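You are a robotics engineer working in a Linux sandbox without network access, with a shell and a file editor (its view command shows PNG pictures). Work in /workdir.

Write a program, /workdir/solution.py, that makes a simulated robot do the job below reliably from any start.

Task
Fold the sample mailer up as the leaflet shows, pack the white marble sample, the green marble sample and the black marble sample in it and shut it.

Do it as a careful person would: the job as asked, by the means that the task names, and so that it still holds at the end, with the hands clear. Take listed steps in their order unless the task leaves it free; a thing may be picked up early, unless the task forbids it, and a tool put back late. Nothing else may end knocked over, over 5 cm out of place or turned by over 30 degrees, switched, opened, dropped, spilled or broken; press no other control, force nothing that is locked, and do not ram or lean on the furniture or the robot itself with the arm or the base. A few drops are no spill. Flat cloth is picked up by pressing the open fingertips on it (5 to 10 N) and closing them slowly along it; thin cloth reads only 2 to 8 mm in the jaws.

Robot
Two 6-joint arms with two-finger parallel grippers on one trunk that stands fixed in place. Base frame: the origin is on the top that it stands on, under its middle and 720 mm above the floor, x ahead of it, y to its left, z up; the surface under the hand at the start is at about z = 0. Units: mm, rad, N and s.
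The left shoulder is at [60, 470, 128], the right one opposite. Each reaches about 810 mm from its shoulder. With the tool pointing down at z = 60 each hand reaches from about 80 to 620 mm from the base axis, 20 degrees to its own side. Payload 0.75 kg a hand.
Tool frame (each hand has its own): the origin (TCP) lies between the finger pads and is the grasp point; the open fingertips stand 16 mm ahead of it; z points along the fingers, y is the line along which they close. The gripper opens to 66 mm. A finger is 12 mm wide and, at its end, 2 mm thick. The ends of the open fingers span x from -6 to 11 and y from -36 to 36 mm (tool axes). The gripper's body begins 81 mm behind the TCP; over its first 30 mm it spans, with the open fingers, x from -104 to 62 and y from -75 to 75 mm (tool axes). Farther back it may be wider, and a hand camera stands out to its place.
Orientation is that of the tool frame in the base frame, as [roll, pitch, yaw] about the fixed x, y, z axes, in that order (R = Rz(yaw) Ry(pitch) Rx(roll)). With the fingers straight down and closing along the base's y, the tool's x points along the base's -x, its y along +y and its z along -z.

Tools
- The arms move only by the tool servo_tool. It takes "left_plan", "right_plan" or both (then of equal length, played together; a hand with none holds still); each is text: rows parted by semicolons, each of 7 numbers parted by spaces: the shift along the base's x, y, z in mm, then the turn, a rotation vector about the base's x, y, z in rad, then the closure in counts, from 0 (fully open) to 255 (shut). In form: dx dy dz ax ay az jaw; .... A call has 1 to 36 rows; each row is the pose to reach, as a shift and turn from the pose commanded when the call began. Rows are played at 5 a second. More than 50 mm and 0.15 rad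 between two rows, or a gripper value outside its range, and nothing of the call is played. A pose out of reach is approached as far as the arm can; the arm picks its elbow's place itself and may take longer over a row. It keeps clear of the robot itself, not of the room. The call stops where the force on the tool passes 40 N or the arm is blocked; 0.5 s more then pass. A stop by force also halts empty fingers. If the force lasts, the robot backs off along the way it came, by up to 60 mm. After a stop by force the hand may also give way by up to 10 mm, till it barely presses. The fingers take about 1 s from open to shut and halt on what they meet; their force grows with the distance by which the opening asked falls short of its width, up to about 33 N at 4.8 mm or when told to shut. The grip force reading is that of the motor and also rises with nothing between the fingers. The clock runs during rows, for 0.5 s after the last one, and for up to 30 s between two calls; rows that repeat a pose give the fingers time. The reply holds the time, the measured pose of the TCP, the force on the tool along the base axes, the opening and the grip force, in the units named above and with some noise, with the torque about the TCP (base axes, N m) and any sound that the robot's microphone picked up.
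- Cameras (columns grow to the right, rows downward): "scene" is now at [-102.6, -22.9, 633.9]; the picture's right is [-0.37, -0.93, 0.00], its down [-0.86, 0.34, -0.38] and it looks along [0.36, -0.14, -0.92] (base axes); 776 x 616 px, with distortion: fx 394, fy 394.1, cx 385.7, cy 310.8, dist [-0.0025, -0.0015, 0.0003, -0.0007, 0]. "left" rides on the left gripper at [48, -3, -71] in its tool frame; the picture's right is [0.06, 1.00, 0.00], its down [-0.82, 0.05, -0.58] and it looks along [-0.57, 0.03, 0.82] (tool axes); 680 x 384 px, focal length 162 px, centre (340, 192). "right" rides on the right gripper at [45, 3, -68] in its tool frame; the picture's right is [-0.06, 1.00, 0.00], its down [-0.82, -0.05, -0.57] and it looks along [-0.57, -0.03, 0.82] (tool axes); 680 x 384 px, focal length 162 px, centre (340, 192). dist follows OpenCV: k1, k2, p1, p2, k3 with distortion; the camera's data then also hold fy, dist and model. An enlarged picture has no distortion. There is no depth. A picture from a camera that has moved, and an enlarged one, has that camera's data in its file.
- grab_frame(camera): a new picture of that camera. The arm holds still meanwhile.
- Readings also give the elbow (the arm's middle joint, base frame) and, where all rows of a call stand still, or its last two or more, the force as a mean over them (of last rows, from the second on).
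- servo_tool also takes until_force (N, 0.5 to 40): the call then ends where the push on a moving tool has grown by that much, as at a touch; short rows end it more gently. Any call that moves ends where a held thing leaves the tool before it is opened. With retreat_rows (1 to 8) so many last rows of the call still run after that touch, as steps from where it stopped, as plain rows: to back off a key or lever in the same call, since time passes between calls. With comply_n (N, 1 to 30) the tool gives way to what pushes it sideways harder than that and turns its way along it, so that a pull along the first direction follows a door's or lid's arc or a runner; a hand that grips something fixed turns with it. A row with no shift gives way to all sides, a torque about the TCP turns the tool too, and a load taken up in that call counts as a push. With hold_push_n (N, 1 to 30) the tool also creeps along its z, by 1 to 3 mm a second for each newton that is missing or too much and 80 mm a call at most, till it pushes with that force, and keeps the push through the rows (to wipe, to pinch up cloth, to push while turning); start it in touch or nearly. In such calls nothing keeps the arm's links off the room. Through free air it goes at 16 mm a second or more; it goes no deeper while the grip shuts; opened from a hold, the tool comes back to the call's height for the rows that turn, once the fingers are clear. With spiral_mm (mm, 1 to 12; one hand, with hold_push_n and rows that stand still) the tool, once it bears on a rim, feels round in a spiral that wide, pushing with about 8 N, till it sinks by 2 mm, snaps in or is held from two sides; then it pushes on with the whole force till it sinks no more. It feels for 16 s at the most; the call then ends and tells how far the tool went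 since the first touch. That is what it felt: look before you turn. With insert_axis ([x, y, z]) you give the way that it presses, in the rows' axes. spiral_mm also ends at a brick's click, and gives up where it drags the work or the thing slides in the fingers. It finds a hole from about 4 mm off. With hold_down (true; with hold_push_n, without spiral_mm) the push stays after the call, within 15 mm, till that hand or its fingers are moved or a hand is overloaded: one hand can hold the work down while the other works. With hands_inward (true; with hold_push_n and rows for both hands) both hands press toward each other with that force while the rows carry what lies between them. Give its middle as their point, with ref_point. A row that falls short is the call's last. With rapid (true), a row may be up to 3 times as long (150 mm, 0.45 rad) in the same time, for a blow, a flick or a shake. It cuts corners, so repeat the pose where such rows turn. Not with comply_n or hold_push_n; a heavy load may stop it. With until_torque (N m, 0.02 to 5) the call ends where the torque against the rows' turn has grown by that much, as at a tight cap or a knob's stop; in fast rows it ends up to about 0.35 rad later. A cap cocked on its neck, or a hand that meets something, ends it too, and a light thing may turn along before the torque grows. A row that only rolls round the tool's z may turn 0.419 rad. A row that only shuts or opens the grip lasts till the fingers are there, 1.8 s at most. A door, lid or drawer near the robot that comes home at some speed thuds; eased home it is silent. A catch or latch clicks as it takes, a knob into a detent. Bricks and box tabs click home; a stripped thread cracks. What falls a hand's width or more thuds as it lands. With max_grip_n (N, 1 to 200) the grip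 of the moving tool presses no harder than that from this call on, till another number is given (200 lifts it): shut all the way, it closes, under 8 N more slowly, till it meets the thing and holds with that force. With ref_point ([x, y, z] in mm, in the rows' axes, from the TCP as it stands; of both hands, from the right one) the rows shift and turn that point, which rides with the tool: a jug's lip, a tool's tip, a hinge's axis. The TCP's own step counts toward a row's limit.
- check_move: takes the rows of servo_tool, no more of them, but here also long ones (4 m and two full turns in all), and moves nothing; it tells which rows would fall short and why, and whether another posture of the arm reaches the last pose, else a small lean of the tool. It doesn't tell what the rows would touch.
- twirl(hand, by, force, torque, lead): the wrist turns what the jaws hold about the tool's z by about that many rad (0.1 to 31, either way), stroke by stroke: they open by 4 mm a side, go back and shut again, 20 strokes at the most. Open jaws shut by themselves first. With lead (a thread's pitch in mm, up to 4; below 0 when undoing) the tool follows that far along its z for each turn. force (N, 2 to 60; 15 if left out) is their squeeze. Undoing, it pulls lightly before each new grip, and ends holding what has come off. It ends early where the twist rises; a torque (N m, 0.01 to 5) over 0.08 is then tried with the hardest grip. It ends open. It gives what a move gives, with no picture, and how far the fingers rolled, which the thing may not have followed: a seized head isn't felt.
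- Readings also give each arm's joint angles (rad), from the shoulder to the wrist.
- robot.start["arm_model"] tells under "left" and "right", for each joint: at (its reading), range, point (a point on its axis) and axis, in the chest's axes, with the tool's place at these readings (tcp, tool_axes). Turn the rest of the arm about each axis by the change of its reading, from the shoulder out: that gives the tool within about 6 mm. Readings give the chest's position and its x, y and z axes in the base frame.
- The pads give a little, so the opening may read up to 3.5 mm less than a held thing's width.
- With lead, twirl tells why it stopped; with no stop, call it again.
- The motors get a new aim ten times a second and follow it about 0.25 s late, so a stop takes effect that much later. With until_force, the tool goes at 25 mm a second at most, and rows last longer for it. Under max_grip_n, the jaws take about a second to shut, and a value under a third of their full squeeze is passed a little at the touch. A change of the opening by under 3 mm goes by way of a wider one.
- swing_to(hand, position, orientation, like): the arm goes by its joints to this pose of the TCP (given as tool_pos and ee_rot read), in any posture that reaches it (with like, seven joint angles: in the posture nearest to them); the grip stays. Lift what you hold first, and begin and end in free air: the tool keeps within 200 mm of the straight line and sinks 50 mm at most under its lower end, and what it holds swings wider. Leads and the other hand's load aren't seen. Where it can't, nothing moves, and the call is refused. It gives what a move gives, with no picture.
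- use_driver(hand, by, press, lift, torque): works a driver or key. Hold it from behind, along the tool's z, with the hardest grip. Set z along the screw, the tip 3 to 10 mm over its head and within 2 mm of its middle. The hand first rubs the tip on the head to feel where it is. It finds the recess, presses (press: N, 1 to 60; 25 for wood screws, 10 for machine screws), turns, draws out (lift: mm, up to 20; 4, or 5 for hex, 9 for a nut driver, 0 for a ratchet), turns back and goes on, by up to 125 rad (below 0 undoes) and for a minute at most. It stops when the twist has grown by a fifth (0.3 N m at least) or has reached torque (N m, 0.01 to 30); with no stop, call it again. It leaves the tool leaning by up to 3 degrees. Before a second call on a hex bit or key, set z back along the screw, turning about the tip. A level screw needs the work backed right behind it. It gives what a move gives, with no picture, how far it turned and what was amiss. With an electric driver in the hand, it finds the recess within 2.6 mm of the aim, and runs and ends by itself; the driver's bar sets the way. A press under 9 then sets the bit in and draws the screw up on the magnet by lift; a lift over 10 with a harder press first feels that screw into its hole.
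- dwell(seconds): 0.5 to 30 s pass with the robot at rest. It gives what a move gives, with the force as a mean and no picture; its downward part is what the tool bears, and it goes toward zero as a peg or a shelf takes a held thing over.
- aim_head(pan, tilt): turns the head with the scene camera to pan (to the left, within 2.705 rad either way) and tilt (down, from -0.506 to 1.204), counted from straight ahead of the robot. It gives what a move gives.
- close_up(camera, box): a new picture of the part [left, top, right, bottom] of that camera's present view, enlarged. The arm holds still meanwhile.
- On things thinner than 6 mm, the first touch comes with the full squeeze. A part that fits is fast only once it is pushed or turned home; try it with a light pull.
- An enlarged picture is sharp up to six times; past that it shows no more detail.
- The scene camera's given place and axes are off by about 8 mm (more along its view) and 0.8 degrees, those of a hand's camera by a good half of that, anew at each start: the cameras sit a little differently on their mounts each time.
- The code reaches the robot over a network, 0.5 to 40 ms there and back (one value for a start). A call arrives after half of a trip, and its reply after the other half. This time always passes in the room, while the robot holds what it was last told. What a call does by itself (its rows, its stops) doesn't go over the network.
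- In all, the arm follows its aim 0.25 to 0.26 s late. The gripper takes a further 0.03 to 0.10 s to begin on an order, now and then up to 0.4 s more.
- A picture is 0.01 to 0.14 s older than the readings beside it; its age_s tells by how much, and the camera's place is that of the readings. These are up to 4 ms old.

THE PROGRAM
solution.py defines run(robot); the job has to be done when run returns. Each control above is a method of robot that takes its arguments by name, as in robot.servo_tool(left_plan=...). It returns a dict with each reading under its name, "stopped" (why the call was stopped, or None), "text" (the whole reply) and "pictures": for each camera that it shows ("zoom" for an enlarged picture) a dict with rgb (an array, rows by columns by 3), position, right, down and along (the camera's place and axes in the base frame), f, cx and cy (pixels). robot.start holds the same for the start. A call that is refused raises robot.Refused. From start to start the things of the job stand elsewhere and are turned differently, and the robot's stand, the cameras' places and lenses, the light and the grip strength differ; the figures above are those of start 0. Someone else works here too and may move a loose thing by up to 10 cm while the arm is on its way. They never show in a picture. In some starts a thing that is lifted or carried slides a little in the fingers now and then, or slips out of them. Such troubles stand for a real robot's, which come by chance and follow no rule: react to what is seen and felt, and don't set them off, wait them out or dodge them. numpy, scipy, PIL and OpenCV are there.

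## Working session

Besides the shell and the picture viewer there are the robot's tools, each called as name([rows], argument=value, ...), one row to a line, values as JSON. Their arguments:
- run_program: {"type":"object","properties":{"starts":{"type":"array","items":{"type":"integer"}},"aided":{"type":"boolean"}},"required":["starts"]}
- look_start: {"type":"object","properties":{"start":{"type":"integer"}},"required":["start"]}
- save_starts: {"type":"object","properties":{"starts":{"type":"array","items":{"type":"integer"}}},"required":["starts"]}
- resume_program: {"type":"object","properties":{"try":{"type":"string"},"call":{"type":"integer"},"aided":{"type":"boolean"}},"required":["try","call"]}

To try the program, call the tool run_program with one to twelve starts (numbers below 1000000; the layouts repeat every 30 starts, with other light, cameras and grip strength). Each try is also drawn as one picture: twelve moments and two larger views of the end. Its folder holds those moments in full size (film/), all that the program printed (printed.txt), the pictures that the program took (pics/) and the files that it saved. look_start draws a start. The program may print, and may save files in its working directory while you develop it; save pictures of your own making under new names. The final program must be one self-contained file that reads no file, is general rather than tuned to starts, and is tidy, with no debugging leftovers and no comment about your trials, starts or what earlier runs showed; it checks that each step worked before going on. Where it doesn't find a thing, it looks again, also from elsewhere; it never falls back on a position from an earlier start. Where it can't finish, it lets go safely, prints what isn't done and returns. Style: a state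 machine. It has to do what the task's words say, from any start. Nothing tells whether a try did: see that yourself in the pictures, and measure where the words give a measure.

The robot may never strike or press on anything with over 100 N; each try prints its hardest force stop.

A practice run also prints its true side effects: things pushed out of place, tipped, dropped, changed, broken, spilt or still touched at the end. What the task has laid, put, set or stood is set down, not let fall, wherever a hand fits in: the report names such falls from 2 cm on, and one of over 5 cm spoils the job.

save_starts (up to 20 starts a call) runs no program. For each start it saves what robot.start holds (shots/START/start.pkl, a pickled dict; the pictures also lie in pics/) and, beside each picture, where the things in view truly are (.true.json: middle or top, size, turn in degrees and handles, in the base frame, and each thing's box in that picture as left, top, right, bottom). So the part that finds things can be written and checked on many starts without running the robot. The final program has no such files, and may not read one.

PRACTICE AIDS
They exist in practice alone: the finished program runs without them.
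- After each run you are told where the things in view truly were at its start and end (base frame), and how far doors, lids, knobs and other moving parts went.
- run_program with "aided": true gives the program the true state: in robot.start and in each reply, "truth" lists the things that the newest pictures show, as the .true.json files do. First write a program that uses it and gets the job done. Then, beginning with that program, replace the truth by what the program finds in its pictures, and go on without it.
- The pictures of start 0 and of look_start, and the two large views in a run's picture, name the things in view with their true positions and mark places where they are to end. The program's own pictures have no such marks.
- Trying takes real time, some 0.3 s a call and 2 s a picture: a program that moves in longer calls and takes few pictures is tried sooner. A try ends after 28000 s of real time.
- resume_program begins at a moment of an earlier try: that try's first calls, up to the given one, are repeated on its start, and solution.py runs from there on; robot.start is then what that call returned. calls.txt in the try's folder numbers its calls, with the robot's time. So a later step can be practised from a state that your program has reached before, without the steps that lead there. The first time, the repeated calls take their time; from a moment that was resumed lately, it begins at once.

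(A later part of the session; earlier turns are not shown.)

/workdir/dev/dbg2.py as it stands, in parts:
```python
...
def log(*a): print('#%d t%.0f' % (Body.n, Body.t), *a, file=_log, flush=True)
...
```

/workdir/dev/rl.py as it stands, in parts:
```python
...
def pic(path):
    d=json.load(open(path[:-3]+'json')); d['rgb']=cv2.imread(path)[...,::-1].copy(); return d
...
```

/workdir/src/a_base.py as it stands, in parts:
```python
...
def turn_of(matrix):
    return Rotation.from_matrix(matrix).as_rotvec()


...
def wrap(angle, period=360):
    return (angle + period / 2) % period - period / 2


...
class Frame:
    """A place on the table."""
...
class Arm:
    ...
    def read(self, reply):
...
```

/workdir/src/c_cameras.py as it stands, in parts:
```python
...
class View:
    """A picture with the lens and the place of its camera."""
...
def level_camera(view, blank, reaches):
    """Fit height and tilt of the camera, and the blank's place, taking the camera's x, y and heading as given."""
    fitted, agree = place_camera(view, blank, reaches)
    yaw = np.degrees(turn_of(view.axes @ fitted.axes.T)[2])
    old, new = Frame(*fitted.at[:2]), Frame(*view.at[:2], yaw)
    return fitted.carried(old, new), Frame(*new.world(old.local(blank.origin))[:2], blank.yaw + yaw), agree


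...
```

```bash
cd /workdir; cat src/b_shape.py; cat dev/r1.py; cat mk; sed -n 1,200p dev/dbg2.py; sed -n 280,290p src/g_job.py
```

```text
# ---------------------------------------------------------------- the mailer's shape

CARD = 3.
WALL_U, WALL_V, LID_U, TUCK_U = 56.6, 88.3, 114.6, 224.2
EAR_V, WING_V, TOP_V, INNER_V, EDGE_V, FRONT_U = 85., 77., 146.3, 153.3, 210.5, -114.8
EAR = [(112.3, 85.8), (110.4, 113.4), (96.7, 138.4), (63.5, 138.4), (59.6, 134.3), (59.6, 85.8)]
WING = [(217.3, 77.8), (200.3, 126.6), (163.7, 126.6), (148, 117), (138, 109.5), (129, 101.5), (122.5, 93),
        (118.5, 85), (117, 77.8)]
TUCK = [(275.3, 50.5), (273.5, 58.8), (268.8, 66), (261, 71), (252.5, 72.7), (TUCK_U, 72.7)]
INNER = [(53.5, INNER_V), (50.3, EDGE_V), (40.7, EDGE_V), (39, 213.3), (20.5, 213.3), (18.8, EDGE_V)]
FRONT = [(FRONT_U, 85.8), (FRONT_U, 10.8), (-109.5, 9.3), (-105.6, 5.4)]


def mirror_u(points):
    return [(-u, v) for u, v in points[::-1]]


def mirror_v(points):
    return [(u, -v) for u, v in points[::-1]]


def both_v(points):
    return points + mirror_v(points)


SIDE_FLAP = [(WALL_U, WALL_V), (58, 95), (58, 147.8), (53.8, 147.8)] + INNER
OUTLINE = np.array(both_v(TUCK + [(TUCK_U, 77.8)] + WING + [(LID_U, 77.8), (LID_U, 85.8)] + EAR + SIDE_FLAP
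                          + mirror_u(SIDE_FLAP) + mirror_u(EAR) + FRONT))
SLOTS = [np.array([(a, c), (a, d), (b, d), (b, c)]) for a, b in ((17.8, 41.7), (-41.7, -17.8))
         for c, d in ((80, 84.7), (-84.7, -80))]


def rim(polygon, spacing, shortest=9., outward=1):
    """Points along a polygon's sides, with the sides' outward normals."""
    polygon = np.asarray(polygon, float)
    following = np.roll(polygon, -1, 0)
    sense = outward * np.sign(np.sum(polygon[:, 0] * following[:, 1] - polygon[:, 1] * following[:, 0]))
    points, normals = [], []
    for a, b in zip(polygon, following):
        length = norm(b - a)
        if length >= shortest:
            along, count = (b - a) / length, max(1, int((length - 3) / spacing))
            points += [a + along * (1.5 + (k + .5) / count * (length - 3)) for k in range(count)]
            normals += [sense * vec(along[1], -along[0])] * count
    return np.array(points), np.array(normals)


def flat_edges():
    """Points and normals of the edges at which the flat blank shows against the table."""
    points, normals = rim(OUTLINE, 4)
    seen = (np.abs(np.abs(points[:, 0]) - 58.8) > 2) | (np.abs(points[:, 1]) > 140)
    parts = [(points[seen], normals[seen])] + [rim(slot, 4, 4, -1) for slot in SLOTS]
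    points, normals = (np.vstack(part) for part in zip(*parts))
    return np.c_[points, np.full(len(points), CARD)], np.c_[normals, np.zeros(len(points))]


FLAT_EDGES = flat_edges()


def panel_table():
    """For each panel: its parent, a point of its crease, the way it points when flat, and its outline."""
    panels = {
        'base': (None, (0, 0), (1, 0), both_v([(WALL_U, WALL_V), (-WALL_U, WALL_V)])),
        'front': ('base', (-WALL_U, 0), (-1, 0), both_v([(-WALL_U, 85.8), (FRONT_U, 85.8)])),
        'back': ('base', (WALL_U, 0), (1, 0), both_v([(LID_U, 85.8), (WALL_U, 85.8)])),
        'lid': ('back', (LID_U, 0), (1, 0), both_v([(TUCK_U, 77.8), (LID_U, 77.8)])),
        'tuck': ('lid', (TUCK_U, 0), (1, 0), both_v(TUCK))}
    for hand, side in SIDE.items():
        for name, parent, crease, outline in (
                ('front ear', 'front', EAR_V, mirror_u(EAR)), ('back ear', 'back', EAR_V, EAR),
                ('wing', 'lid', WING_V, WING),
                ('outer', 'base', WALL_V, [(58, WALL_V), (58, TOP_V), (-58, TOP_V), (-58, WALL_V)]),
                ('top', hand + ' outer', TOP_V, [(54, TOP_V), (54, INNER_V), (-54, INNER_V), (-54, TOP_V)]),
                ('inner', hand + ' top', INNER_V, INNER[:2] + mirror_u(INNER[:2]))):
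            panels[hand + ' ' + name] = parent, (0, side * crease), (0, side), [(u, side * v) for u, v in outline]
    return panels


def slab(outline, height):
    return np.array([(u, v, z) for u, v in outline for z in (0, height)], float)


def block(low_u, high_u, low_v, high_v, height=0):
    return slab([(low_u, low_v), (low_u, high_v), (high_u, high_v), (high_u, low_v)], height)


PANELS = panel_table()
SLABS = {name: slab(panel[3], CARD) for name, panel in PANELS.items()}
SAMPLE = block(-35, 35, -17.5, 17.5, 16)
SAMPLE_RIM = slab(rim(SAMPLE[::2, :2], 4)[0], 0)[::2]


class Mailer:
    """The mailer's place and the angles of its creases."""

    def __init__(self, frame, angles=None):
        self.frame, self.angles = frame, dict(angles or dict.fromkeys(list(PANELS)[1:], 0.))

    def solids(self):
        """The corners of each panel in the table's frame."""
        placed = {'base': (self.frame.axes, self.frame.origin)}
        for name, angle in self.angles.items():
            parent, crease, way, _ = PANELS[name]
            axes, offset = placed[parent]
            step, pivot = turn(np.radians(angle) * vec(way[1], -way[0], 0)), vec(*crease, CARD / 2)
            placed[name] = axes @ step, axes @ (pivot - step @ pivot) + offset
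        return [SLABS[name] @ axes.T + offset for name, (axes, offset) in placed.items()]

    def changed(self, names, step):
        """The mailer moved by the step's first three values, with the named creases turned by the others."""
        turned = {name: self.angles[name] + change for name, change in zip(names, step[3:])}
        return Mailer(self.frame.moved(step[:3]), {**self.angles, **turned})
WATCH = {'roll_side': (('left', 'right'), 'fw bw row rwt riw low lwt liw'), 'wait': 1}
#!/bin/bash
# usage: ./mk [dev files appended]
cd /workdir; cat src/[a-g]_*.py > solution.py; for f in "$@"; do cat dev/$f >> solution.py; done; python3 -m py_compile solution.py


# ---- dev only
import pickle, json, time, os, sys, glob, traceback
np.set_printoptions(precision=1, suppress=True, linewidth=220)
_log = open('log.txt', 'a')
Body.n = 0; Body.truth = None; Body.t = 0
def log(*a): print('#%d t%.0f' % (Body.n, Body.t), *a, file=_log, flush=True)
def where():
    f = sys._getframe(2); out = []
    while f:
        if isinstance(f.f_locals.get('self'), Job) and f.f_code.co_name not in ('move', 'travel', 'run', '<lambda>', 'go_home'): out.append('%s:%d' % (f.f_code.co_name, f.f_lineno))
        f = f.f_back
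    return '<'.join(out)
_call = Body.call; _seen = {}
_trace = open('trace.txt', 'a')
def _c(s, control, **k):
    r = _call(s, control, **k); Body.n += 1; Body.t = r.get('time_s', Body.t)
    if r.get('truth'):
        Body.truth = r['truth']
        for t in Body.truth:
            if 'mailer' in t['name'] or 'marble' in t['name']: continue
            c = vec(*t['centre']); L = _seen.setdefault(t['name'], []); k = [i for i, o in enumerate(L) if norm(o - c) < 45]
            if not k: L.append(c)
            elif norm(L[k[0]] - c) > 1.5: log('MOVED', t['name'], L[k[0]], c); L[k[0]] = c
    if control in ('servo_tool', 'swing_to', 'dwell'):
        odd = [l for l in r['text'].split('\n') if not l.startswith(('time_s', 'left_', 'right_', 'left joints', 'right joints', 'chest', 'head', 'stops so far'))]
        if odd: log('!!', where(), ' | '.join(odd)[:230])
    else:
        print('#%d t%.0f %s %s' % (Body.n, Body.t, where(), control), file=_trace, flush=True)
    return r
Body.call = _c
_play = Body.play
def _p(s, rows, *a):
    try: _play(s, rows, *a)
    finally:
        F = Job.it.mailer.frame if Job.it.mailer else Frame()
        print('#%d t%.0f %s' % (Body.n, Body.t, where()), *['| %s %s e%s F%s g%.1f' % (h[0], F.local(x.goal.at), (x.at - x.goal.at) @ F.axes, (x.force @ F.axes).round(), x.gap) for h, x in s.arms.items() if h in rows], file=_trace, flush=True)
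Body.play = _p
def short(name): return ''.join(w[0] for w in name.split())
def true_angles():
    return {''.join(w[0] for w in t['name'].split()[2:]): t['now'] for t in Body.truth or [] if 'now' in t and 'mailer' in t['name']}
def true_box():
    M = [t for t in Body.truth or [] if t['name'] == 'sample mailer']
    return Frame(*M[0]['centre'][:2], M[0]['yaw'] + 90) if M else None
def fr(f): return '(%.1f %.1f %.1f)' % (f.x, f.y, wrap(f.yaw)) if f else '-'
def true_samples():
    M = true_box(); return [(fr(Frame(*t['centre'][:2], t['yaw'])), t['centre'][2], t.get('tilt'), M and tuple(M.local(t['centre'])[:2].round())) for t in Body.truth or [] if t['name'] == 'marble sample']
def tell_truth():
    if Body.truth: log('     true', fr(true_box()), ' '.join('%s=%.0f' % kv for kv in sorted(true_angles().items()) if abs(kv[1]) > .5))
_fit = fit_mailer
def fit_mailer(chart, mailer, creases, *a):
    m, bare = _fit(chart, mailer, creases, *a)
    log('  look', fr(m.frame), 'bare %.0f' % bare, ' '.join('%s=%.0f' % (short(k), m.angles[k]) for k in creases)); tell_truth()
    return m, bare
_find = find_samples
def find_samples(chart, *a):
    r = _find(chart, *a); log('  samples', *['%s %.2f %s' % (c, f, fr(p)) for f, c, p in r if f > .55])
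    if Body.truth: log('     true', *[x[0] for x in true_samples()])
    return r
_cal = calibrate
def calibrate(arm, S):
    m = _cal(arm, S)
    if len(S) >= 6: log('  cal', arm.hand, len(S), 'miss %.2f' % m, arm.joint_error * 1e3, arm.shift)
    return m
_finit = Failed.__init__
def _fi(s, *a): _finit(s, *a); log('FAILED', where(), *a)
Failed.__init__ = _fi
KINDS = ('Job', 'Body', 'Arm', 'Pose', 'Frame', 'View', 'Mailer', 'Room', 'Eyes')
def _plain(o):
    if type(o).__name__ in KINDS: return ('@', type(o).__name__, _plain({k: v for k, v in o.__dict__.items() if k not in ('robot', 'states') and not (type(o).__name__ == 'Eyes' and k == 'body') and not (type(o).__name__ == 'Job' and k == 'arms')}))
    if isinstance(o, dict): return {k: _plain(v) for k, v in o.items()}
    if isinstance(o, list): return [_plain(v) for v in o]
    if isinstance(o, tuple): return tuple(_plain(v) for v in o)
    return o
def _rich(o):
    if isinstance(o, tuple) and len(o) == 3 and isinstance(o[0], str) and o[0] == '@':
        x = object.__new__(globals()[o[1]]); x.__dict__.update(_rich(o[2])); return x
    if isinstance(o, dict): return {k: _rich(v) for k, v in o.items()}
    if isinstance(o, list): return [_rich(v) for v in o]
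    if isinstance(o, tuple): return tuple(_rich(v) for v in o)
    return o
def snap(job, half=125, at=(20, 0, 40)):
    b = job.body; u, v = job.eyes.view.pixels(job.mailer.frame.world(at)); hh = half * 616 / 776
    u = min(max(u, half), 775 - half); v = min(max(v, hh), 615 - hh)
    p = b.call('close_up', camera='scene', box=[int(u - half), int(v - hh), int(u + half), int(v + hh)])['pictures']['zoom']
    cv2.imwrite('z%03d.png' % Body.n, p['rgb'][:, :, ::-1]); tell_truth()
RESUME = None; STOP = None; SNAPS = []; WATCH = {}
_move = Job.move
def _m(s, **k):
    _move(s, **k); name = sys._getframe(1).f_code.co_name
    if name in WATCH:
        A = {}
        for cam in WATCH[name][0]:
            if cam == 'zoom':
                u, v = s.eyes.view.pixels(s.mailer.frame.world((10, 0, 40))); p = s.body.call('close_up', camera='scene', box=[int(u - 110), int(v - 87), int(u + 110), int(v + 87)])['pictures']['zoom']
            else: p = s.body.picture(cam)
            A.update(true_angles())
        log('   w', name, sys._getframe(1).f_lineno, ' '.join('%s=%.0f' % (n, A[n]) for n in WATCH[name][1].split() if n in A), *['| %s F%s g%.1f' % (h[0], (x.force @ s.mailer.frame.axes).round(), x.gap) for h, x in s.arms.items() if h in k])
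Job.move = _m
_wait = Body.wait
def _w(s, t):
    _wait(s, t)
    if 'wait' in WATCH:
        A = {}
        for cam in HANDS: s.picture(cam); A.update(true_angles())
        log('   wait', where(), ' '.join('%s=%.0f' % kv for kv in A.items() if abs(kv[1]) > 20))
Body.wait = _w
def _wrap(job, state):
    def entered():
        if state.__name__ == STOP: raise StopIteration
        log('STATE', state.__name__, 'cpu %.0f' % time.process_time())
        pickle.dump((state.__name__, _plain(job)), open('mark_%d.pkl' % Body.n, 'wb'))
        return state()
    entered.__name__ = state.__name__
    return entered
def _snapped(name):
    f = getattr(Job, name)
    def g(s, *a, **k):
        r = f(s, *a, **k); log('  after', name); snap(s); return r
    setattr(Job, name, g)
def run(robot):
    for name in SNAPS: _snapped(name)
    if RESUME:
        folder = glob.glob('/workdir/runs/%s*' % RESUME[0])[0]; Body.n = RESUME[1]
        name, old = pickle.load(open(folder + '/mark_%d.pkl' % Body.n, 'rb')); old = _rich(old)
        class R: start = pickle.load(open('/workdir/shots/29/start.pkl', 'rb'))
        job = Job(R); job.__dict__.update(old.__dict__); job.body.robot = robot; job.eyes.body = job.body; job.arms = job.body.arms
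        job.states = job.states[[s[0].__name__ for s in job.states].index(name):]
    else: job = Job(robot)
    Job.it = job
    job.states = [(_wrap(job, s[0]), *s[1:]) for s in job.states]
    try: job.run()
    except StopIteration: pass
    except Exception: log(traceback.format_exc()); raise
    log('END', 'cpu %.0f' % time.process_time()); tell_truth(); log(true_samples())
        if angle > 55 and 'front' in self.bent:
            return True
        self.hold_down('left', 0 if angle < 22 else 20, -50, leaning(35, 205), 15 if angle < 22 else 12)
        wall = Crease(-WALL_U, -55, 0)
        if angle < 22:
            lever = Lever(self.body, self.mailer.frame, 'right', wall, leaning(56, 0))
            lever.pry_up(-FRONT_U - WALL_U, 10, 44, 78)
            lever.follow([(44, 60), (44, 40), (75, 35)], step=12)
            self.expect({'front': 44})
        else:
            lever = Lever(self.body, self.mailer.frame, 'right', wall, leaning(40, 0), SHUT, 0)
```

```bash
cd /workdir; cat src/c_cameras.py; cat dev/rl.py; cat dev/ed.py; ls runs | tail -14
```

```text
# ---------------------------------------------------------------- pictures

class View:
    """A picture with the lens and the place of its camera."""

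    def __init__(self, picture, at=None, axes=None):
        self.picture, self.rgb = picture, picture['rgb']
        self.at = vec(*picture['position']) if at is None else at
        if axes is None:
            axes = Rotation.from_matrix(np.array([picture['right'], picture['down'], picture['along']]).T).as_matrix()
        self.axes = axes
        self.focal = vec(picture['f'], picture.get('fy', picture['f']))
        self.centre = vec(picture['cx'], picture['cy'])

    def pixels(self, points):
        seen = (np.asarray(points, float) - self.at) @ self.axes
        flat = seen[..., :2] / np.maximum(seen[..., 2:], 1e-3)
        if self.picture.get('dist') is not None:
            k1, k2, p1, p2, k3 = self.picture['dist']
            a, b, r = flat[..., :1], flat[..., 1:], np.minimum((flat ** 2).sum(-1, keepdims=True), 2.5)
            flat = flat * (1 + k1 * r + k2 * r ** 2 + k3 * r ** 3) + np.concatenate(
                [2 * p1 * a * b + p2 * (r + 2 * a * a), p1 * (r + 2 * b * b) + 2 * p2 * a * b], -1)
        return flat * self.focal + self.centre

    def inside(self, pixels, margin=3):
        return ((pixels > margin) & (pixels < vec(*self.rgb.shape[1::-1]) - margin)).all(-1)

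    def moved(self, step):
        """The same picture from a camera shifted (mm) and turned (mrad) by the step."""
        return View(self.picture, self.at + step[:3], turn(step[3:] * 1e-3) @ self.axes)

    def carried(self, old, new):
        """The same picture from a camera that stands to the new frame as this one does to the old."""
        return View(self.picture, new.world(old.local(self.at)), new.axes @ old.axes.T @ self.axes)


def sample(image, pixels):
    """The image's values at the pixels."""
    pixels = np.asarray(pixels, np.float32)
    grid = pixels.reshape(-1, pixels.shape[-2], 2) - .5
    values = cv2.remap(image, grid[..., 0], grid[..., 1], cv2.INTER_LINEAR, borderMode=cv2.BORDER_REPLICATE)
    return values.reshape(pixels.shape[:-1] + image.shape[2:])


def cardness(rgb):
    """High on the card, lower on the wooden table."""
    colours = rgb.astype(np.float32)
    return cv2.GaussianBlur(1.3 * colours[..., 1] - colours[..., 2], (0, 0), .7)


def edge_normals(view, points, normals, tangents):
    """Where edge points lie in the picture, with the edges' directions and outward normals there."""
    pixels = view.pixels(points)
    along = view.pixels(points + .5 * tangents) - pixels
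    along /= np.linalg.norm(along, axis=1)[:, None] + 1e-9
    across = np.c_[along[:, 1], -along[:, 0]]
    across *= np.sign(((view.pixels(points + .5 * normals) - pixels) * across).sum(1) + 1e-12)[:, None]
    return pixels, along, across


def peaks(response, offsets, reach):
    """For each row, the offset and the height of the strongest response near the middle."""
    best = np.clip((response * np.exp(-.5 * (offsets / (.9 * reach)) ** 2)).argmax(1), 1, len(offsets) - 2)
    before, top, after = (response[np.arange(len(best)), best + k] for k in (-1, 0, 1))
    fine = np.clip(.5 * (before - after) / np.minimum(before - 2 * top + after, -1e-6), -1, 1)
    return offsets[best] + .5 * fine, top


def place_camera(view, blank, reaches=(22, 12, 6, 3, 2, 2)):
    """Fit a camera's place to the flat blank's edges. Returns the view and how many edge points agree."""
    points, normals = blank.world(FLAT_EDGES[0]), FLAT_EDGES[1] @ blank.axes.T
    image = cardness(view.rgb)
    bright = view.rgb.max(-1)
    hidden = cv2.dilate((bright < .42 * np.percentile(bright, 90)).astype(np.uint8), np.ones((5, 5))).astype(np.float32)
    for reach in reaches:
        pixels, along, across = edge_normals(view, points, normals, np.cross(normals, [0, 0, 1.]))
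        offsets = np.arange(-reach - 1, reach + 1.01, .5)
        line = pixels[:, None] + offsets[:, None] * across[:, None]
        profile = sum(sample(image, line + k * along[:, None]) for k in (-1, 0, 1)) / 3
        offset, height = peaks(profile[:, :-4] - profile[:, 4:], offsets[2:-2], reach)
        found = pixels + offset[:, None] * across
        good = (view.inside(pixels) & ((points - view.at) @ view.axes[:, 2] > 20) & (height > 5)
                & (sample(hidden, found) < .01))
        if good.sum() < 20:
            return view, 0
        for k in range(6):
            now = view.pixels(points[good])
            miss = ((found[good] - now) * across[good]).sum(1)
            slopes = np.stack([((view.moved(.01 * unit).pixels(points[good]) - now) * across[good]).sum(1) / .01
                               for unit in np.eye(6)], 1)
            scale = max(.35, reach / 4 * .75 ** k)
            weighted = slopes.T / (1 + (miss / scale) ** 2) ** (2 if k else 1)
            view = view.moved(np.linalg.solve(weighted @ slopes + 1e-3 * scale ** 2 * np.eye(6), weighted @ miss))
    return view, int((np.abs(miss) < .7).sum())


def level_camera(view, blank, reaches):
    """Fit height and tilt of the camera, and the blank's place, taking the camera's x, y and heading as given."""
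    fitted, agree = place_camera(view, blank, reaches)
    yaw = np.degrees(turn_of(view.axes @ fitted.axes.T)[2])
    old, new = Frame(*fitted.at[:2]), Frame(*view.at[:2], yaw)
    return fitted.carried(old, new), Frame(*new.world(old.local(blank.origin))[:2], blank.yaw + yaw), agree


def hand_view(arm, picture):
    """A hand camera's picture at the camera's calibrated place."""
    given = View(picture)
    at, axes = (given.at - arm.read_at) @ arm.read_axes, arm.read_axes.T @ given.axes
    return View(picture, arm.at + arm.axes @ (at + arm.mount[:3] - vec(0, 0, TIP_AHEAD)),
                arm.axes @ turn(arm.mount[3:]) @ axes)


def sighting(arm, given, fitted):
    """The linear equations that one located picture gives for joint errors, arm shift and camera mount."""
    at, axes, jacobian = arm.forward(arm.joints)
    jacobian[:3] += np.cross(jacobian[3:].T, given.at - at).T
    zero = np.zeros((3, 3))
    slopes = np.hstack([jacobian, np.vstack([np.eye(3), zero]), np.block([[axes, zero], [zero, axes]])])
    weights = vec(1, 1, 1, 200, 200, 200)
    return slopes * weights[:, None], np.r_[fitted.at - given.at, turn_of(fitted.axes @ given.axes.T)] * weights


def calibrate(arm, sightings):
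    """Solve the sightings for the arm's errors. Returns the typical miss in mm."""
    slopes, seen = (np.concatenate(part) for part in zip(*sightings))
    spread = vec(.02, .02, .02, .03, .03, .03, 10, 10, 1.5, 3, 3, 3, .006, .006, .006)
    weights = np.ones(len(seen))
    for _ in range(6):
        weighted = slopes.T * weights
        errors = np.linalg.solve(weighted @ slopes + np.diag(.5 / spread ** 2), weighted @ seen)
        miss = seen - slopes @ errors
        weights = 1 / (1 + (miss / 1.2) ** 2)
    arm.joint_error, arm.shift, arm.mount = errors[:6], errors[6:9], errors[9:]
    arm.correct()
    return 1.48 * float(np.median(np.abs(miss)))
# replay helpers: load(run) gives marks and pictures by call number
import pickle,json,glob,time,sys,re
for f in ('a_base','b_shape','c_cameras','d_seeing','e_room','f_moves','g_job'): exec(open(f'/workdir/src/{f}.py').read())
np.set_printoptions(precision=1,suppress=True)
def _rich(o):
    if isinstance(o, tuple) and len(o) == 3 and isinstance(o[0], str) and o[0] == '@':
        x = object.__new__(globals()[o[1]]); x.__dict__.update(_rich(o[2])); return x
    if isinstance(o, dict): return {k: _rich(v) for k, v in o.items()}
    if isinstance(o, list): return [_rich(v) for v in o]
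    if isinstance(o, tuple): return tuple(_rich(v) for v in o)
    return o
def folder(run): return glob.glob('/workdir/runs/%s*'%run)[0]
def pic(path):
    d=json.load(open(path[:-3]+'json')); d['rgb']=cv2.imread(path)[...,::-1].copy(); return d
def zooms(run):
    calls=[int(l.split()[0]) for l in open(folder(run)+'/calls.txt') if 'close_up' in l]
    files=sorted(glob.glob(folder(run)+'/pics/*_zoom.png'),key=lambda p:int(p.split('/')[-1].split('_')[0]))
    return dict(zip(calls[-len(files):],files)) if len(files)<=len(calls) else None
def mark(run,n):
    ns=sorted(int(re.findall(r'mark_(\d+)',p)[0]) for p in glob.glob(folder(run)+'/mark_*.pkl'))
    name,job=pickle.load(open(folder(run)+'/mark_%d.pkl'%max(k for k in ns if k<n),'rb')); return name,_rich(job)
def chart_at(run,n):
    name,job=mark(run,n); v=job.eyes.scene_view(pic(zooms(run)[n])); m=job.mailer
    flat=on_table(v.at,np.vstack([m.frame.world(block(-150,290,-235,235)),*m.solids()]))
    return Chart(v,flat.min(0)-10,flat.max(0)+10,1.25,job.eyes.wood),job
def show(c,m=None):
    e=((c.card()+1)*127).astype(np.uint8); im=np.hstack([c.rgb[...,::-1].astype(np.uint8)*c.seen[...,None],cv2.cvtColor(e,cv2.COLOR_GRAY2BGR)])
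    if m: cv2.drawContours(im,cv2.findContours(c.cover(m.solids()),cv2.RETR_LIST,cv2.CHAIN_APPROX_NONE)[0],-1,(0,0,255),1,offset=(e.shape[1],0))
    return im
def sub(p, *pairs):
    p='/workdir/src/'+p; s=open(p).read()
    for a,b in pairs:
        assert s.count(a)==1,(p,a,s.count(a))
        s=s.replace(a,b)
    open(p,'w').write(s)
059_start85
059_start87
060_start108
060_start109
060_start114
060_start115
060_start116
060_start118
060_start90
060_start91
060_start92
060_start93
060_start94
060_start95
```

```bash
cd /workdir/dev; cat tl.py; ls ../shots | wc -l; sed -n 1,200p dry2.py | head -120
```

```text
exec(open('rl.py').read())
seen=set()
for d in sorted(glob.glob('/workdir/runs/05[6-9]_*')+glob.glob('/workdir/runs/060_*')):
    s=d.split('start')[-1]
    if s in seen or not glob.glob(d+'/pics/005_zoom.png') or not glob.glob(d+'/pics/004_scene.png'): continue
    seen.add(s); L=open(d+'/log.txt').read().split('\n')
    g=lambda l:[tuple(map(float,m)) for m in re.findall(r'\(([-\d.]+) ([-\d.]+) ([-\d.]+)\)',l)]
    F=Frame(*g(L[1])[0]); T=g(L[2])[0]; k=[k for k,l in enumerate(L) if ' samples ' in l][0]; TS=g(L[k+1])
    z=View(pic(d+'/pics/005_zoom.png')); f,B,agree=level_camera(z,F,(22,12,6,3,2,2))
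    sh,tw=(f.at-z.at)@z.axes,z.axes.T@f.axes; o=View(pic(d+'/pics/004_scene.png')); o2=View(o.picture,o.at+o.axes@sh,o.axes@tw)
    # where true points show under either camera, using the late calibration + truth offset as reference
    try: name,job=mark(d.split('/')[-1],100000)
    except Exception: continue
    if len(job.calibrated)<2: continue
    ref=job.eyes.scene_view(o.picture); k=[k for k,l in enumerate(L) if 'STATE front_wall' in l][0]; off=vec(*g(L[k+2])[0][:2],0)-vec(*g(L[k+1])[0][:2],0)
    P=np.array([(200,0,0),(50,266,0),(300,300,0),(450,-100,0),(100,-250,0)],float); px=ref.pixels(P-off)
    def err(v):
        ray=np.c_[(px-v.centre)/v.focal,np.ones(len(px))]@v.axes.T; return np.linalg.norm(v.at-ray*(v.at[2]/ray[:,2:])-P,axis=1).round().astype(int)
    print(s,'agree',agree,'raw',err(o),'early',err(o2),'late',round(norm(off)),'anchored',round(norm(off+(job.body.arms['left'].shift+job.body.arms['right'].shift)*(.5,.5,0))))
30
"""usage: dry2.py [-v] [-to state] starts -- runs the final program on a kinematic stand-in and reports limits and clearances."""
import os,sys,pickle,json,glob
for f in sorted(glob.glob('/workdir/src/[a-g]_*.py')): exec(compile(open(f).read(),f,'exec'))
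from scipy.spatial import cKDTree
np.set_printoptions(precision=1,suppress=True)
def cuboid(x,y,z,d=10):
    g=np.stack(np.meshgrid(*[np.linspace(a,b,2+int(abs(b-a)/d)) for a,b in(x,y,z)],indexing='ij'),-1)
    m=np.ones(g.shape[:3],bool); m[1:-1,1:-1,1:-1]=False; return g[m]
BODY=np.vstack([cuboid((-30,30),(-75,75),(-127,-97)),cuboid((30,62),(-20,20),(-125,-87)),cuboid((-104,-30),(-25,25),(-140,-97)),cuboid((-32,32),(-32,32),(-250,-127),16)])
def fingers(gap): return np.array([(x*(6+5*min(s,65)/65),k*(gap/2+y*(2+.5*min(s,65))),-s) for s in np.arange(0,97,8.) for x in(-1,1) for y in(0,1) for k in(-1,1)])
def cloud(a): return [a.at+P@a.axes.T for P in (fingers(a.goal.gap),BODY)]
def links(a):
    q=a.joints; axes,off=np.eye(3),np.zeros(3); pts=[]
    for p,s,x in zip(a.points,a.shafts,q-a.zero):
        pts.append(axes@p+off); st=turn(s*x); off=axes@(p-st@p)+off; axes=axes@st
    return np.linspace(pts[2],pts[4],12)
class D: pass
def panels(m):
    out=[]
    for S in m.solids():
        T=S[1::2]; c=T.mean(0); E=np.vstack([np.linspace(a,b,2+int(norm(a-b)/10)) for a,b in zip(T,np.roll(T,-1,0))]); out.append(np.vstack([c+k*(E-c) for k in (1,.75,.5,.25)]))
    return out
def report(b,h,st):
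    a=b.arms[h]; F,B=cloud(a); o=b.arms[OTHER[h]]; O=np.vstack(cloud(o)); A=np.vstack([F,B])
    d={'hand':cKDTree(O).query(A,distance_upper_bound=40)[0].min(),'pole':min(np.linalg.norm(A[:,:2],axis=1).min(),np.linalg.norm(links(a)[:,:2],axis=1).min()-30)-27,'table':B[:,2].min()+12,
       'arm':cKDTree(links(o)).query(np.vstack([A[::4],links(a)]))[0].min()-35}
    if D.leaf is not None:
        P=D.leaf.local(A); d['leaflet']=np.max([(-96+np.minimum(P[:,2],265)*.5-P[:,0])*.9,np.abs(P[:,1])-210,P[:,2]-265],0).min()+10
    A2=np.vstack([A,links(a)-(0,0,35)])
    for t in D.things+[{'name':'sample','centre':(f.x,f.y),'yaw':f.yaw,'size':(70,35,16),'foot_top_z':(0,16)} for c,f in D.S.items() if c!=D.held and c not in D.job.packed]:
        P=Frame(*t['centre'][:2],t['yaw']).local(A2); sx,sy=t['size'][:2]
        side=np.linalg.norm(P[:,:2],axis=1)-sx/2 if sx==sy else np.maximum(np.abs(P[:,0])-sx/2,np.abs(P[:,1])-sy/2)
        d['T:'+t['name']]=min(d.get('T:'+t['name'],999),np.maximum(side,P[:,2]-t['foot_top_z'][1]).min()+12)
    if D.P is not None:
        x=cKDTree(B).query(D.P,distance_upper_bound=20)[0]
        if x.min()<15: d['body:'+D.names[x.argmin()]]=x.min()+13
    for k,v in d.items(): st[k]=min(st.get(k,1e9),v)
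    st.setdefault('q',[]).append(a.joints.copy())
def play(s,rows,options):
    S={h:{} for h in rows}; D.P=None; D.calls+=1; n=len(next(iter(rows.values()))); D.t+=n*.2+.5
    if D.job.mailer and D.panels:
        PP=panels(D.job.mailer); D.names=np.array(sum([[k]*len(p) for k,p in zip(PANELS,PP)],[])); P=np.vstack(PP); up=P[:,2]>8
        if up.any(): D.P,D.names=P[up],D.names[up]
    for k in range(n):
        for h in rows:
            a=s.arms[h]; p=rows[h][k]; q=a.joints_for(p,a.joints_for(a.goal.toward(p,.5),a.joints))
            a.joints=q; a.read_at,a.read_axes,_=a.forward(q); a.correct(); a.goal=p; a.gap=p.gap if p.gap>0 else 34; a.force=-p.push; a.unsure=False
            if norm(a.at-p.at)>1.5: S[h]['MISS']=max(norm(a.at-p.at),S[h].get('MISS',0))
        if k%2==0 or k==n-1:
            for h in rows: report(s,h,S[h])
    s.heard='click'
    for h,st in S.items():
        Q=np.array(st.pop('q')); a=s.arms[h]; m=np.minimum(Q-a.range[:,0],a.range[:,1]-Q).min(0)
        bad=['j%d lim %.2f'%(i+1,m[i]) for i in range(6) if m[i]<.12]+(['j5 %.2f'%np.abs(Q[:,4]).min()] if np.abs(Q[:,4]).min()<.15 else [])
        bad+=['%s %.0f'%kv for kv in st.items() if kv[1]<20 or kv[0]=='MISS']
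        if bad or D.verbose:
            f=sys._getframe()
            while not f.f_code.co_filename.endswith('g_job.py') or f.f_code.co_name in('move','travel','go_home','follow','hold_down'): f=f.f_back
            print('  ',D.state,f.f_code.co_name,f.f_lineno,h[0],a.at.round(),'q',Q[-1].round(1) if D.verbose else '',' '.join(bad))
def swing(s,h,p):
    a=s.arms[h]; a.joints=a.joints_for(p,a.posture(p)); a.read_at,a.read_axes,_=a.forward(a.joints); a.correct(); a.goal=Pose(p.at,p.axes,66)
def touch(s,*hs,**k): pass
Body.picture=lambda s,c:D.st['pictures']['scene']; Body.play=play; Body.swing=swing; Body.settle=lambda s,*h,**k:None; Body.call=lambda s,*a,**k:{}; Body.touch_down=touch
Eyes.grey_area=lambda s,c:D.calls*100; Eyes.samples=lambda s,cs:{c:D.S[c] for c in cs}; Eyes.hand_chart=lambda *a:None; Eyes.level=lambda s,b:b
Job.check_pinch=lambda *a:None; Job.check_hold=lambda *a:None
def look(s,*c):
    if s.room is None: s.mailer=Mailer(D.M)
    return s.mailer.angles
Job.look=look; _pick=Job.pick; _set=Job.set_down; _slide=Job.slide; _Room=Room.__init__
def pick(s,hand,colour,frame,grip,*o):
    D.seen=frame; D.held=colour
    if D.info: print('   pick',hand,colour,frame.origin,'yaw %.0f'%frame.yaw,'z',grip.axes[:,2].round(2),'strain %.0f'%s.strain(hand,frame,grip))
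    _pick(s,hand,colour,frame,grip,*o)
def set_down(s,hand,frame,*a): D.S[D.held]=frame; _set(s,hand,frame,*a)
def room(s,chart,solids,arms):
    _Room(s,chart,solids,arms)
    if D.st['left_tool_pos'][1]<200:
        P=chart.places[...,:2]; s.distance[:]=np.min([100+0*P[...,0]]+[np.linalg.norm(P-t['centre'][:2],axis=2)-t['size'][0]/2 for t in D.things if t['size'][0]==t['size'][1]],0)
Job.pick=pick; Job.set_down=set_down; Room.__init__=room
def find_samples(*a): return [(1,'',D.seen)]
def hand_view(*a): return None
def place_camera(*a): return None,100
def sighting(*a): return 0
def calibrate(*a): return 0
def fit_mailer(c,m,*a): return m,0
args=sys.argv[1:]; D.verbose='-v' in args; D.info='-i' in args; D.panels='-p' in args; to=[a[3:] for a in args if a.startswith('to=')]
for n in [int(a) for a in args if a.isdigit()] or range(30):
    D.st=pickle.load(open(f'/workdir/shots/{n}/start.pkl','rb')); T=json.load(open(f'/workdir/shots/{n}/pics/000_scene.true.json')); T=T if isinstance(T,list) else T['things']
    F=lambda t,d=0:Frame(*t['centre'][:2],wrap(t['yaw']+d)); D.M=[F(t,90) for t in T if t['name']=='sample mailer'][0]; D.S=dict(zip(COLOURS,[F(t) for t in T if t['name']=='marble sample']))
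    D.leaf=([F(t,90) for t in T if t['name']=='leaflet' and t['centre'][1]<0]+[None])[0]; D.calls=D.t=0; D.held=None
    D.things=[t for t in T if 'foot_top_z' in t and not any(w in t['name'] for w in('sample','leaflet'))]
    if n==19: D.things.append({'name':'barrel lid','centre':(295,215),'size':(85,85,25),'yaw':0,'foot_top_z':(0,25)})
    class R: start=D.st; Refused=KeyError
    j=D.job=Job(R); print('start',n)
    for state,tries,_ in j.states:
        D.state=state.__name__
        for k in range(tries+1):
            if state(): break
        else: print('NOT DONE',D.state); break
        if D.state in to: break
    if D.info: print('   calls',D.calls,'t',round(D.t))
```

```bash
cd /workdir/dev; cat > tl2.py <<'E'
exec(open('rl.py').read())
seen=set(); R=[]
for d in sorted(glob.glob('/workdir/runs/05[6-9]_*')+glob.glob('/workdir/runs/060_*')):
    s=d.split('start')[-1]
    if s in seen or not glob.glob(d+'/pics/005_zoom.png') or not glob.glob(d+'/pics/004_scene.png'): continue
    seen.add(s); L=open(d+'/log.txt').read().split('\n')
    g=lambda l:[tuple(map(float,m)) for m in re.findall(r'\(([-\d.]+) ([-\d.]+) ([-\d.]+)\)',l)]
    F=Frame(*g(L[1])[0]); T=g(L[2])[0]
    z=View(pic(d+'/pics/005_zoom.png')); f,B,agree=level_camera(z,F,(22,12,6,3,2,2))
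    tw=np.degrees(turn_of(f.axes@z.axes.T))
    R.append([f.at[2]-z.at[2],tw[0],tw[1],T[0]-B.x,T[1]-B.y,wrap(T[2]-B.yaw),T[0]-F.x,T[1]-F.y,agree]); print(s,np.array(R[-1]))
R=np.array(R); print(np.corrcoef(R[:,:5].T).round(2)); print('slope',np.polyfit(R[:,0],R[:,3],1)*10,np.polyfit(R[:,0],R[:,4],1)*10,'std',R.std(0))
E
python3 tl2.py
```

```text
60 [ 10.6  -0.5   1.2   9.6  -6.3   0.2  -1.8 -14.7 200. ]
61 [  9.2  -0.8   1.    2.3  10.6  -0.5  -6.8  -0.1 213. ]
62 [  6.1  -0.4   0.7   9.7   4.1   0.4   2.8  -0.9 239. ]
64 [ 19.3   0.1   0.1  11.1   2.9  -0.3  15.7   0.2 141. ]
65 [  1.7   0.2   1.3   1.8   5.8  -0.2 -17.2  10.5 163. ]
66 [  2.7   0.    0.1  14.4  -5.7  -0.1  14.   -6.3 166. ]
67 [  7.6   0.5  -0.3   0.8   0.7   0.    7.4   4.  202. ]
68 [  4.4  -1.    1.3   7.    7.   -0.2  -7.6  -5.5 221. ]
71 [-13.4  -1.    0.3  13.1  10.2   0.1   5.4   3.  227. ]
72 [  5.7   0.9   0.6  -0.9  11.1   0.2  -7.9  22.  202. ]
73 [-11.   -0.2   0.4   5.9   9.4   0.1  -3.8  10.9 228. ]
74 [  3.6  -0.4   1.6  10.6   0.8  -0.7  -8.6  -3.1 227. ]
75 [  7.4  -0.1   0.9   4.5  10.9  -0.   -4.8   7.8 242. ]
76 [  2.5  -0.2   0.7  14.5  -4.7   0.7   6.5  -7.2 183. ]
79 [  4.7   0.4  -1.3  -3.5  -8.3   0.5  18.   -8.9 222. ]
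80 [ -4.1  -0.8   0.2   1.7  15.5   1.3  -1.6   6.9 202. ]
81 [ -0.5  -0.7   0.4   2.8   6.1   0.2  -2.4  -2.8 227. ]
82 [  2.4  -1.    0.    7.2  12.4   0.1   8.   -1.  180. ]
83 [  8.1  -0.1   1.    0.1  -2.2  -0.1  -9.9  -5.  254. ]
84 [ -2.1  -0.2   0.3  17.4  -3.8  -0.1  13.4  -5.5 183. ]
85 [  1.7   0.2   0.3   3.4  11.3  -1.1  -0.4  12.7 273. ]
87 [ -0.   -0.    0.2   5.   15.7   0.2   1.7  15.7 198. ]
108 [ -1.1   0.2   1.1  14.1   2.8   0.1  -1.7   6.4 213. ]
109 [-13.4  -0.6  -0.2  11.5   4.2   0.7   9.5   1.9 130. ]
115 [  2.9  -0.3   0.8  18.4  -2.9  -0.3   9.3  -7.6 259. ]
90 [ -1.2   0.5  -0.4   3.8   1.6   0.2   6.7   8.4 239. ]
91 [  4.5  -0.8   0.9  12.   15.5   0.3   2.5   5.9 238. ]
92 [  2.   -0.8   0.5  14.2   0.8  -0.    8.8 -10.1 178. ]
93 [ -1.   -0.9   1.   -8.2   8.1   0.  -20.6  -2.1 217. ]
94 [ -0.3  -0.3   0.1  10.8  -1.7  -0.7   9.7  -6.1 167. ]
95 [ 34.6   0.2   0.9   1.8   9.1   0.9   7.9   0.5 154. ]
[[ 1.   0.3  0.2 -0.2 -0.1]
 [ 0.3  1.  -0.3 -0.2 -0.3]
 [ 0.2 -0.3  1.   0.1  0.2]
 [-0.2 -0.2  0.1  1.  -0.3]
 [-0.1 -0.3  0.2 -0.3  1. ]]
slope [-1.4 74.2] [-0.6 47.3] std [ 8.7  0.5  0.6  6.3  6.8  0.5  9.2  8.2 34.5]
```

```bash
cd /workdir/dev; python3 - <<'E'
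import json,numpy as np
P=[];O={}
for n in range(30):
    T=json.load(open(f'/workdir/shots/{n}/pics/000_scene.true.json')); T=T if isinstance(T,list) else T['things']
    P+=[t['centre'][:2] for t in T if t['name']=='marble sample']
    for t in T:
        if 'sample' not in t['name'] and 'size' in t: O.setdefault(t['name'],[]).append((*t['centre'][:2],*t['size']))
P=np.array(P); print(P.min(0),P.max(0))
for k,v in O.items(): v=np.array(v); print(k,len(v),v.min(0).round(),v.max(0).round())
E
grep -n "samples" ../runs/060_start94/log.txt | head -8 | cut -c1-250; grep -n "samples" ../runs/060_start95/log.txt | head -12 | cut -c1-250
```

```text
[  10. -150.] [472. 165.]
leaflet 26 [ 498. -277.  420.  193.  265.] [629. 640. 420. 193. 265.]
tumbler barrel 22 [415. 325.  90.  90. 100.] [415. 425.  90.  90. 100.]
thumb nut 24 [345. 215.  30.  30.  16.] [395. 315.  30.  30.  16.]
barrel lid 24 [245. 265.  85.  85.  25.] [295. 315.  85.  85.  25.]
bearing block 25 [240. 485.  16.  24.  27.] [240. 705.  16.  24.  27.]
tumbler frame 18 [365. 563. 285. 140.  95.] [365. 663. 285. 140.  95.]
4:#6 t4   samples green 0.94 (158.2 -22.9 154.8) white 0.93 (350.1 -79.4 136.1) black 0.90 (392.3 68.0 158.9) black 0.75 (262.7 378.3 13.2) white 0.61 (542.8 -64.5 -5.7) white 0.61 (521.7 -80.3 82.4)
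7:#7 t4   samples green 0.94 (158.3 -22.8 154.7) white 0.93 (350.1 -79.6 136.4) black 0.90 (392.4 68.3 159.5) black 0.75 (262.4 378.3 12.1) white 0.62 (542.0 -64.6 -5.9) white 0.61 (521.8 -80.3 81.7)
9:#10 t15   samples black 0.91 (404.9 53.6 159.6) black 0.80 (365.1 157.9 137.6) black 0.79 (314.6 -2.9 55.7)
11:#13 t24   samples green 0.94 (158.3 -22.8 154.7) white 0.93 (350.2 -79.4 136.2) black 0.89 (392.4 68.1 158.3) black 0.74 (262.9 378.2 13.5) white 0.61 (543.0 -64.7 -5.6) white 0.61 (521.7 -80.1 82.4)
15:#14 t24   samples white 0.94 (350.3 -79.6 136.3) green 0.94 (158.5 -23.0 154.9) black 0.90 (392.7 68.1 157.6) black 0.75 (262.7 378.2 12.5) white 0.62 (542.6 -64.5 -5.8) white 0.61 (521.4 -80.2 81.5)
17:#17 t35   samples black 0.91 (392.6 68.2 160.0) black 0.78 (370.3 160.0 135.4) black 0.76 (318.5 3.0 54.2)
19:#19 t37   samples black 0.86 (394.6 70.0 160.4) black 0.72 (378.4 146.2 137.5)
22:#37 t62   samples green 0.94 (158.3 -22.8 154.7) white 0.92 (350.0 -79.5 137.0) black 0.90 (3.7 250.9 85.5) black 0.75 (262.5 378.1 11.9) white 0.61 (542.8 -64.5 -5.7) white 0.61 (521.7 -80.1 82.0)
10:#18 t12   samples green 0.89 (260.0 -82.6 108.6) white 0.85 (104.1 37.1 68.9) black 0.81 (286.0 79.9 25.6) white 0.63 (-62.3 347.1 90.4) white 0.59 (461.9 -88.3 89.5)
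13:#19 t12   samples green 0.89 (260.1 -82.7 107.9) white 0.84 (103.9 37.0 68.3) black 0.82 (287.2 80.6 25.3) white 0.59 (-62.3 348.3 91.6) white 0.59 (462.1 -88.3 89.0)
15:#21 t22   samples black 0.92 (280.6 96.9 31.6) black 0.78 (204.9 136.6 131.6) black 0.76 (264.1 -7.3 48.3)
17:#23 t29   samples green 0.89 (259.9 -81.9 107.0) white 0.85 (104.0 36.9 68.8) black 0.82 (287.4 80.7 24.8) white 0.60 (-62.2 348.3 91.6) white 0.60 (461.8 -88.5 90.5) white 0.55 (555.1 -71.4 0.2)
21:#24 t29   samples green 0.89 (259.8 -82.6 108.2) white 0.85 (103.9 37.0 67.0) black 0.82 (286.7 80.1 24.1) white 0.60 (-62.2 348.3 91.6) white 0.60 (462.4 -88.4 90.5)
23:#26 t39   samples black 0.92 (287.7 82.0 32.2) black 0.77 (261.4 -10.0 47.2) black 0.76 (204.9 136.1 130.5)
25:#28 t40   samples black 0.92 (290.0 82.9 33.1) black 0.69 (285.7 6.5 55.2) black 0.61 (216.4 122.1 5.5)
28:#48 t66   samples green 0.90 (260.1 -82.7 108.1) black 0.87 (8.6 259.2 81.6) white 0.84 (104.0 37.1 67.6) white 0.59 (-62.3 348.3 91.6) white 0.59 (462.0 -88.3 89.2) white 0.55 (462.7 -201.2 89.9)
30:#50 t72   samples white 0.95 (113.8 29.2 75.1) black 0.79 (204.9 59.4 43.7) black 0.70 (59.5 113.2 139.6)
32:#52 t76   samples green 0.89 (259.9 -82.2 108.1) black 0.87 (8.8 260.0 81.7) white 0.86 (104.2 36.7 68.2) white 0.64 (-62.3 347.1 90.4) white 0.59 (461.6 -88.3 88.9) white 0.55 (463.3 -201.9 89.7) white 0.55 (553.9 -71.4 0.1)
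36:#53 t76   samples green 0.89 (259.8 -82.6 108.2) black 0.87 (8.8 259.4 81.8) white 0.84 (104.3 37.4 67.5) white 0.60 (-62.2 348.3 91.6) white 0.59 (461.9 -88.3 89.5)
38:#55 t83   samples white 0.95 (103.6 36.0 75.1) black 0.80 (203.5 58.5 43.7) black 0.67 (55.3 115.7 139.5)
```

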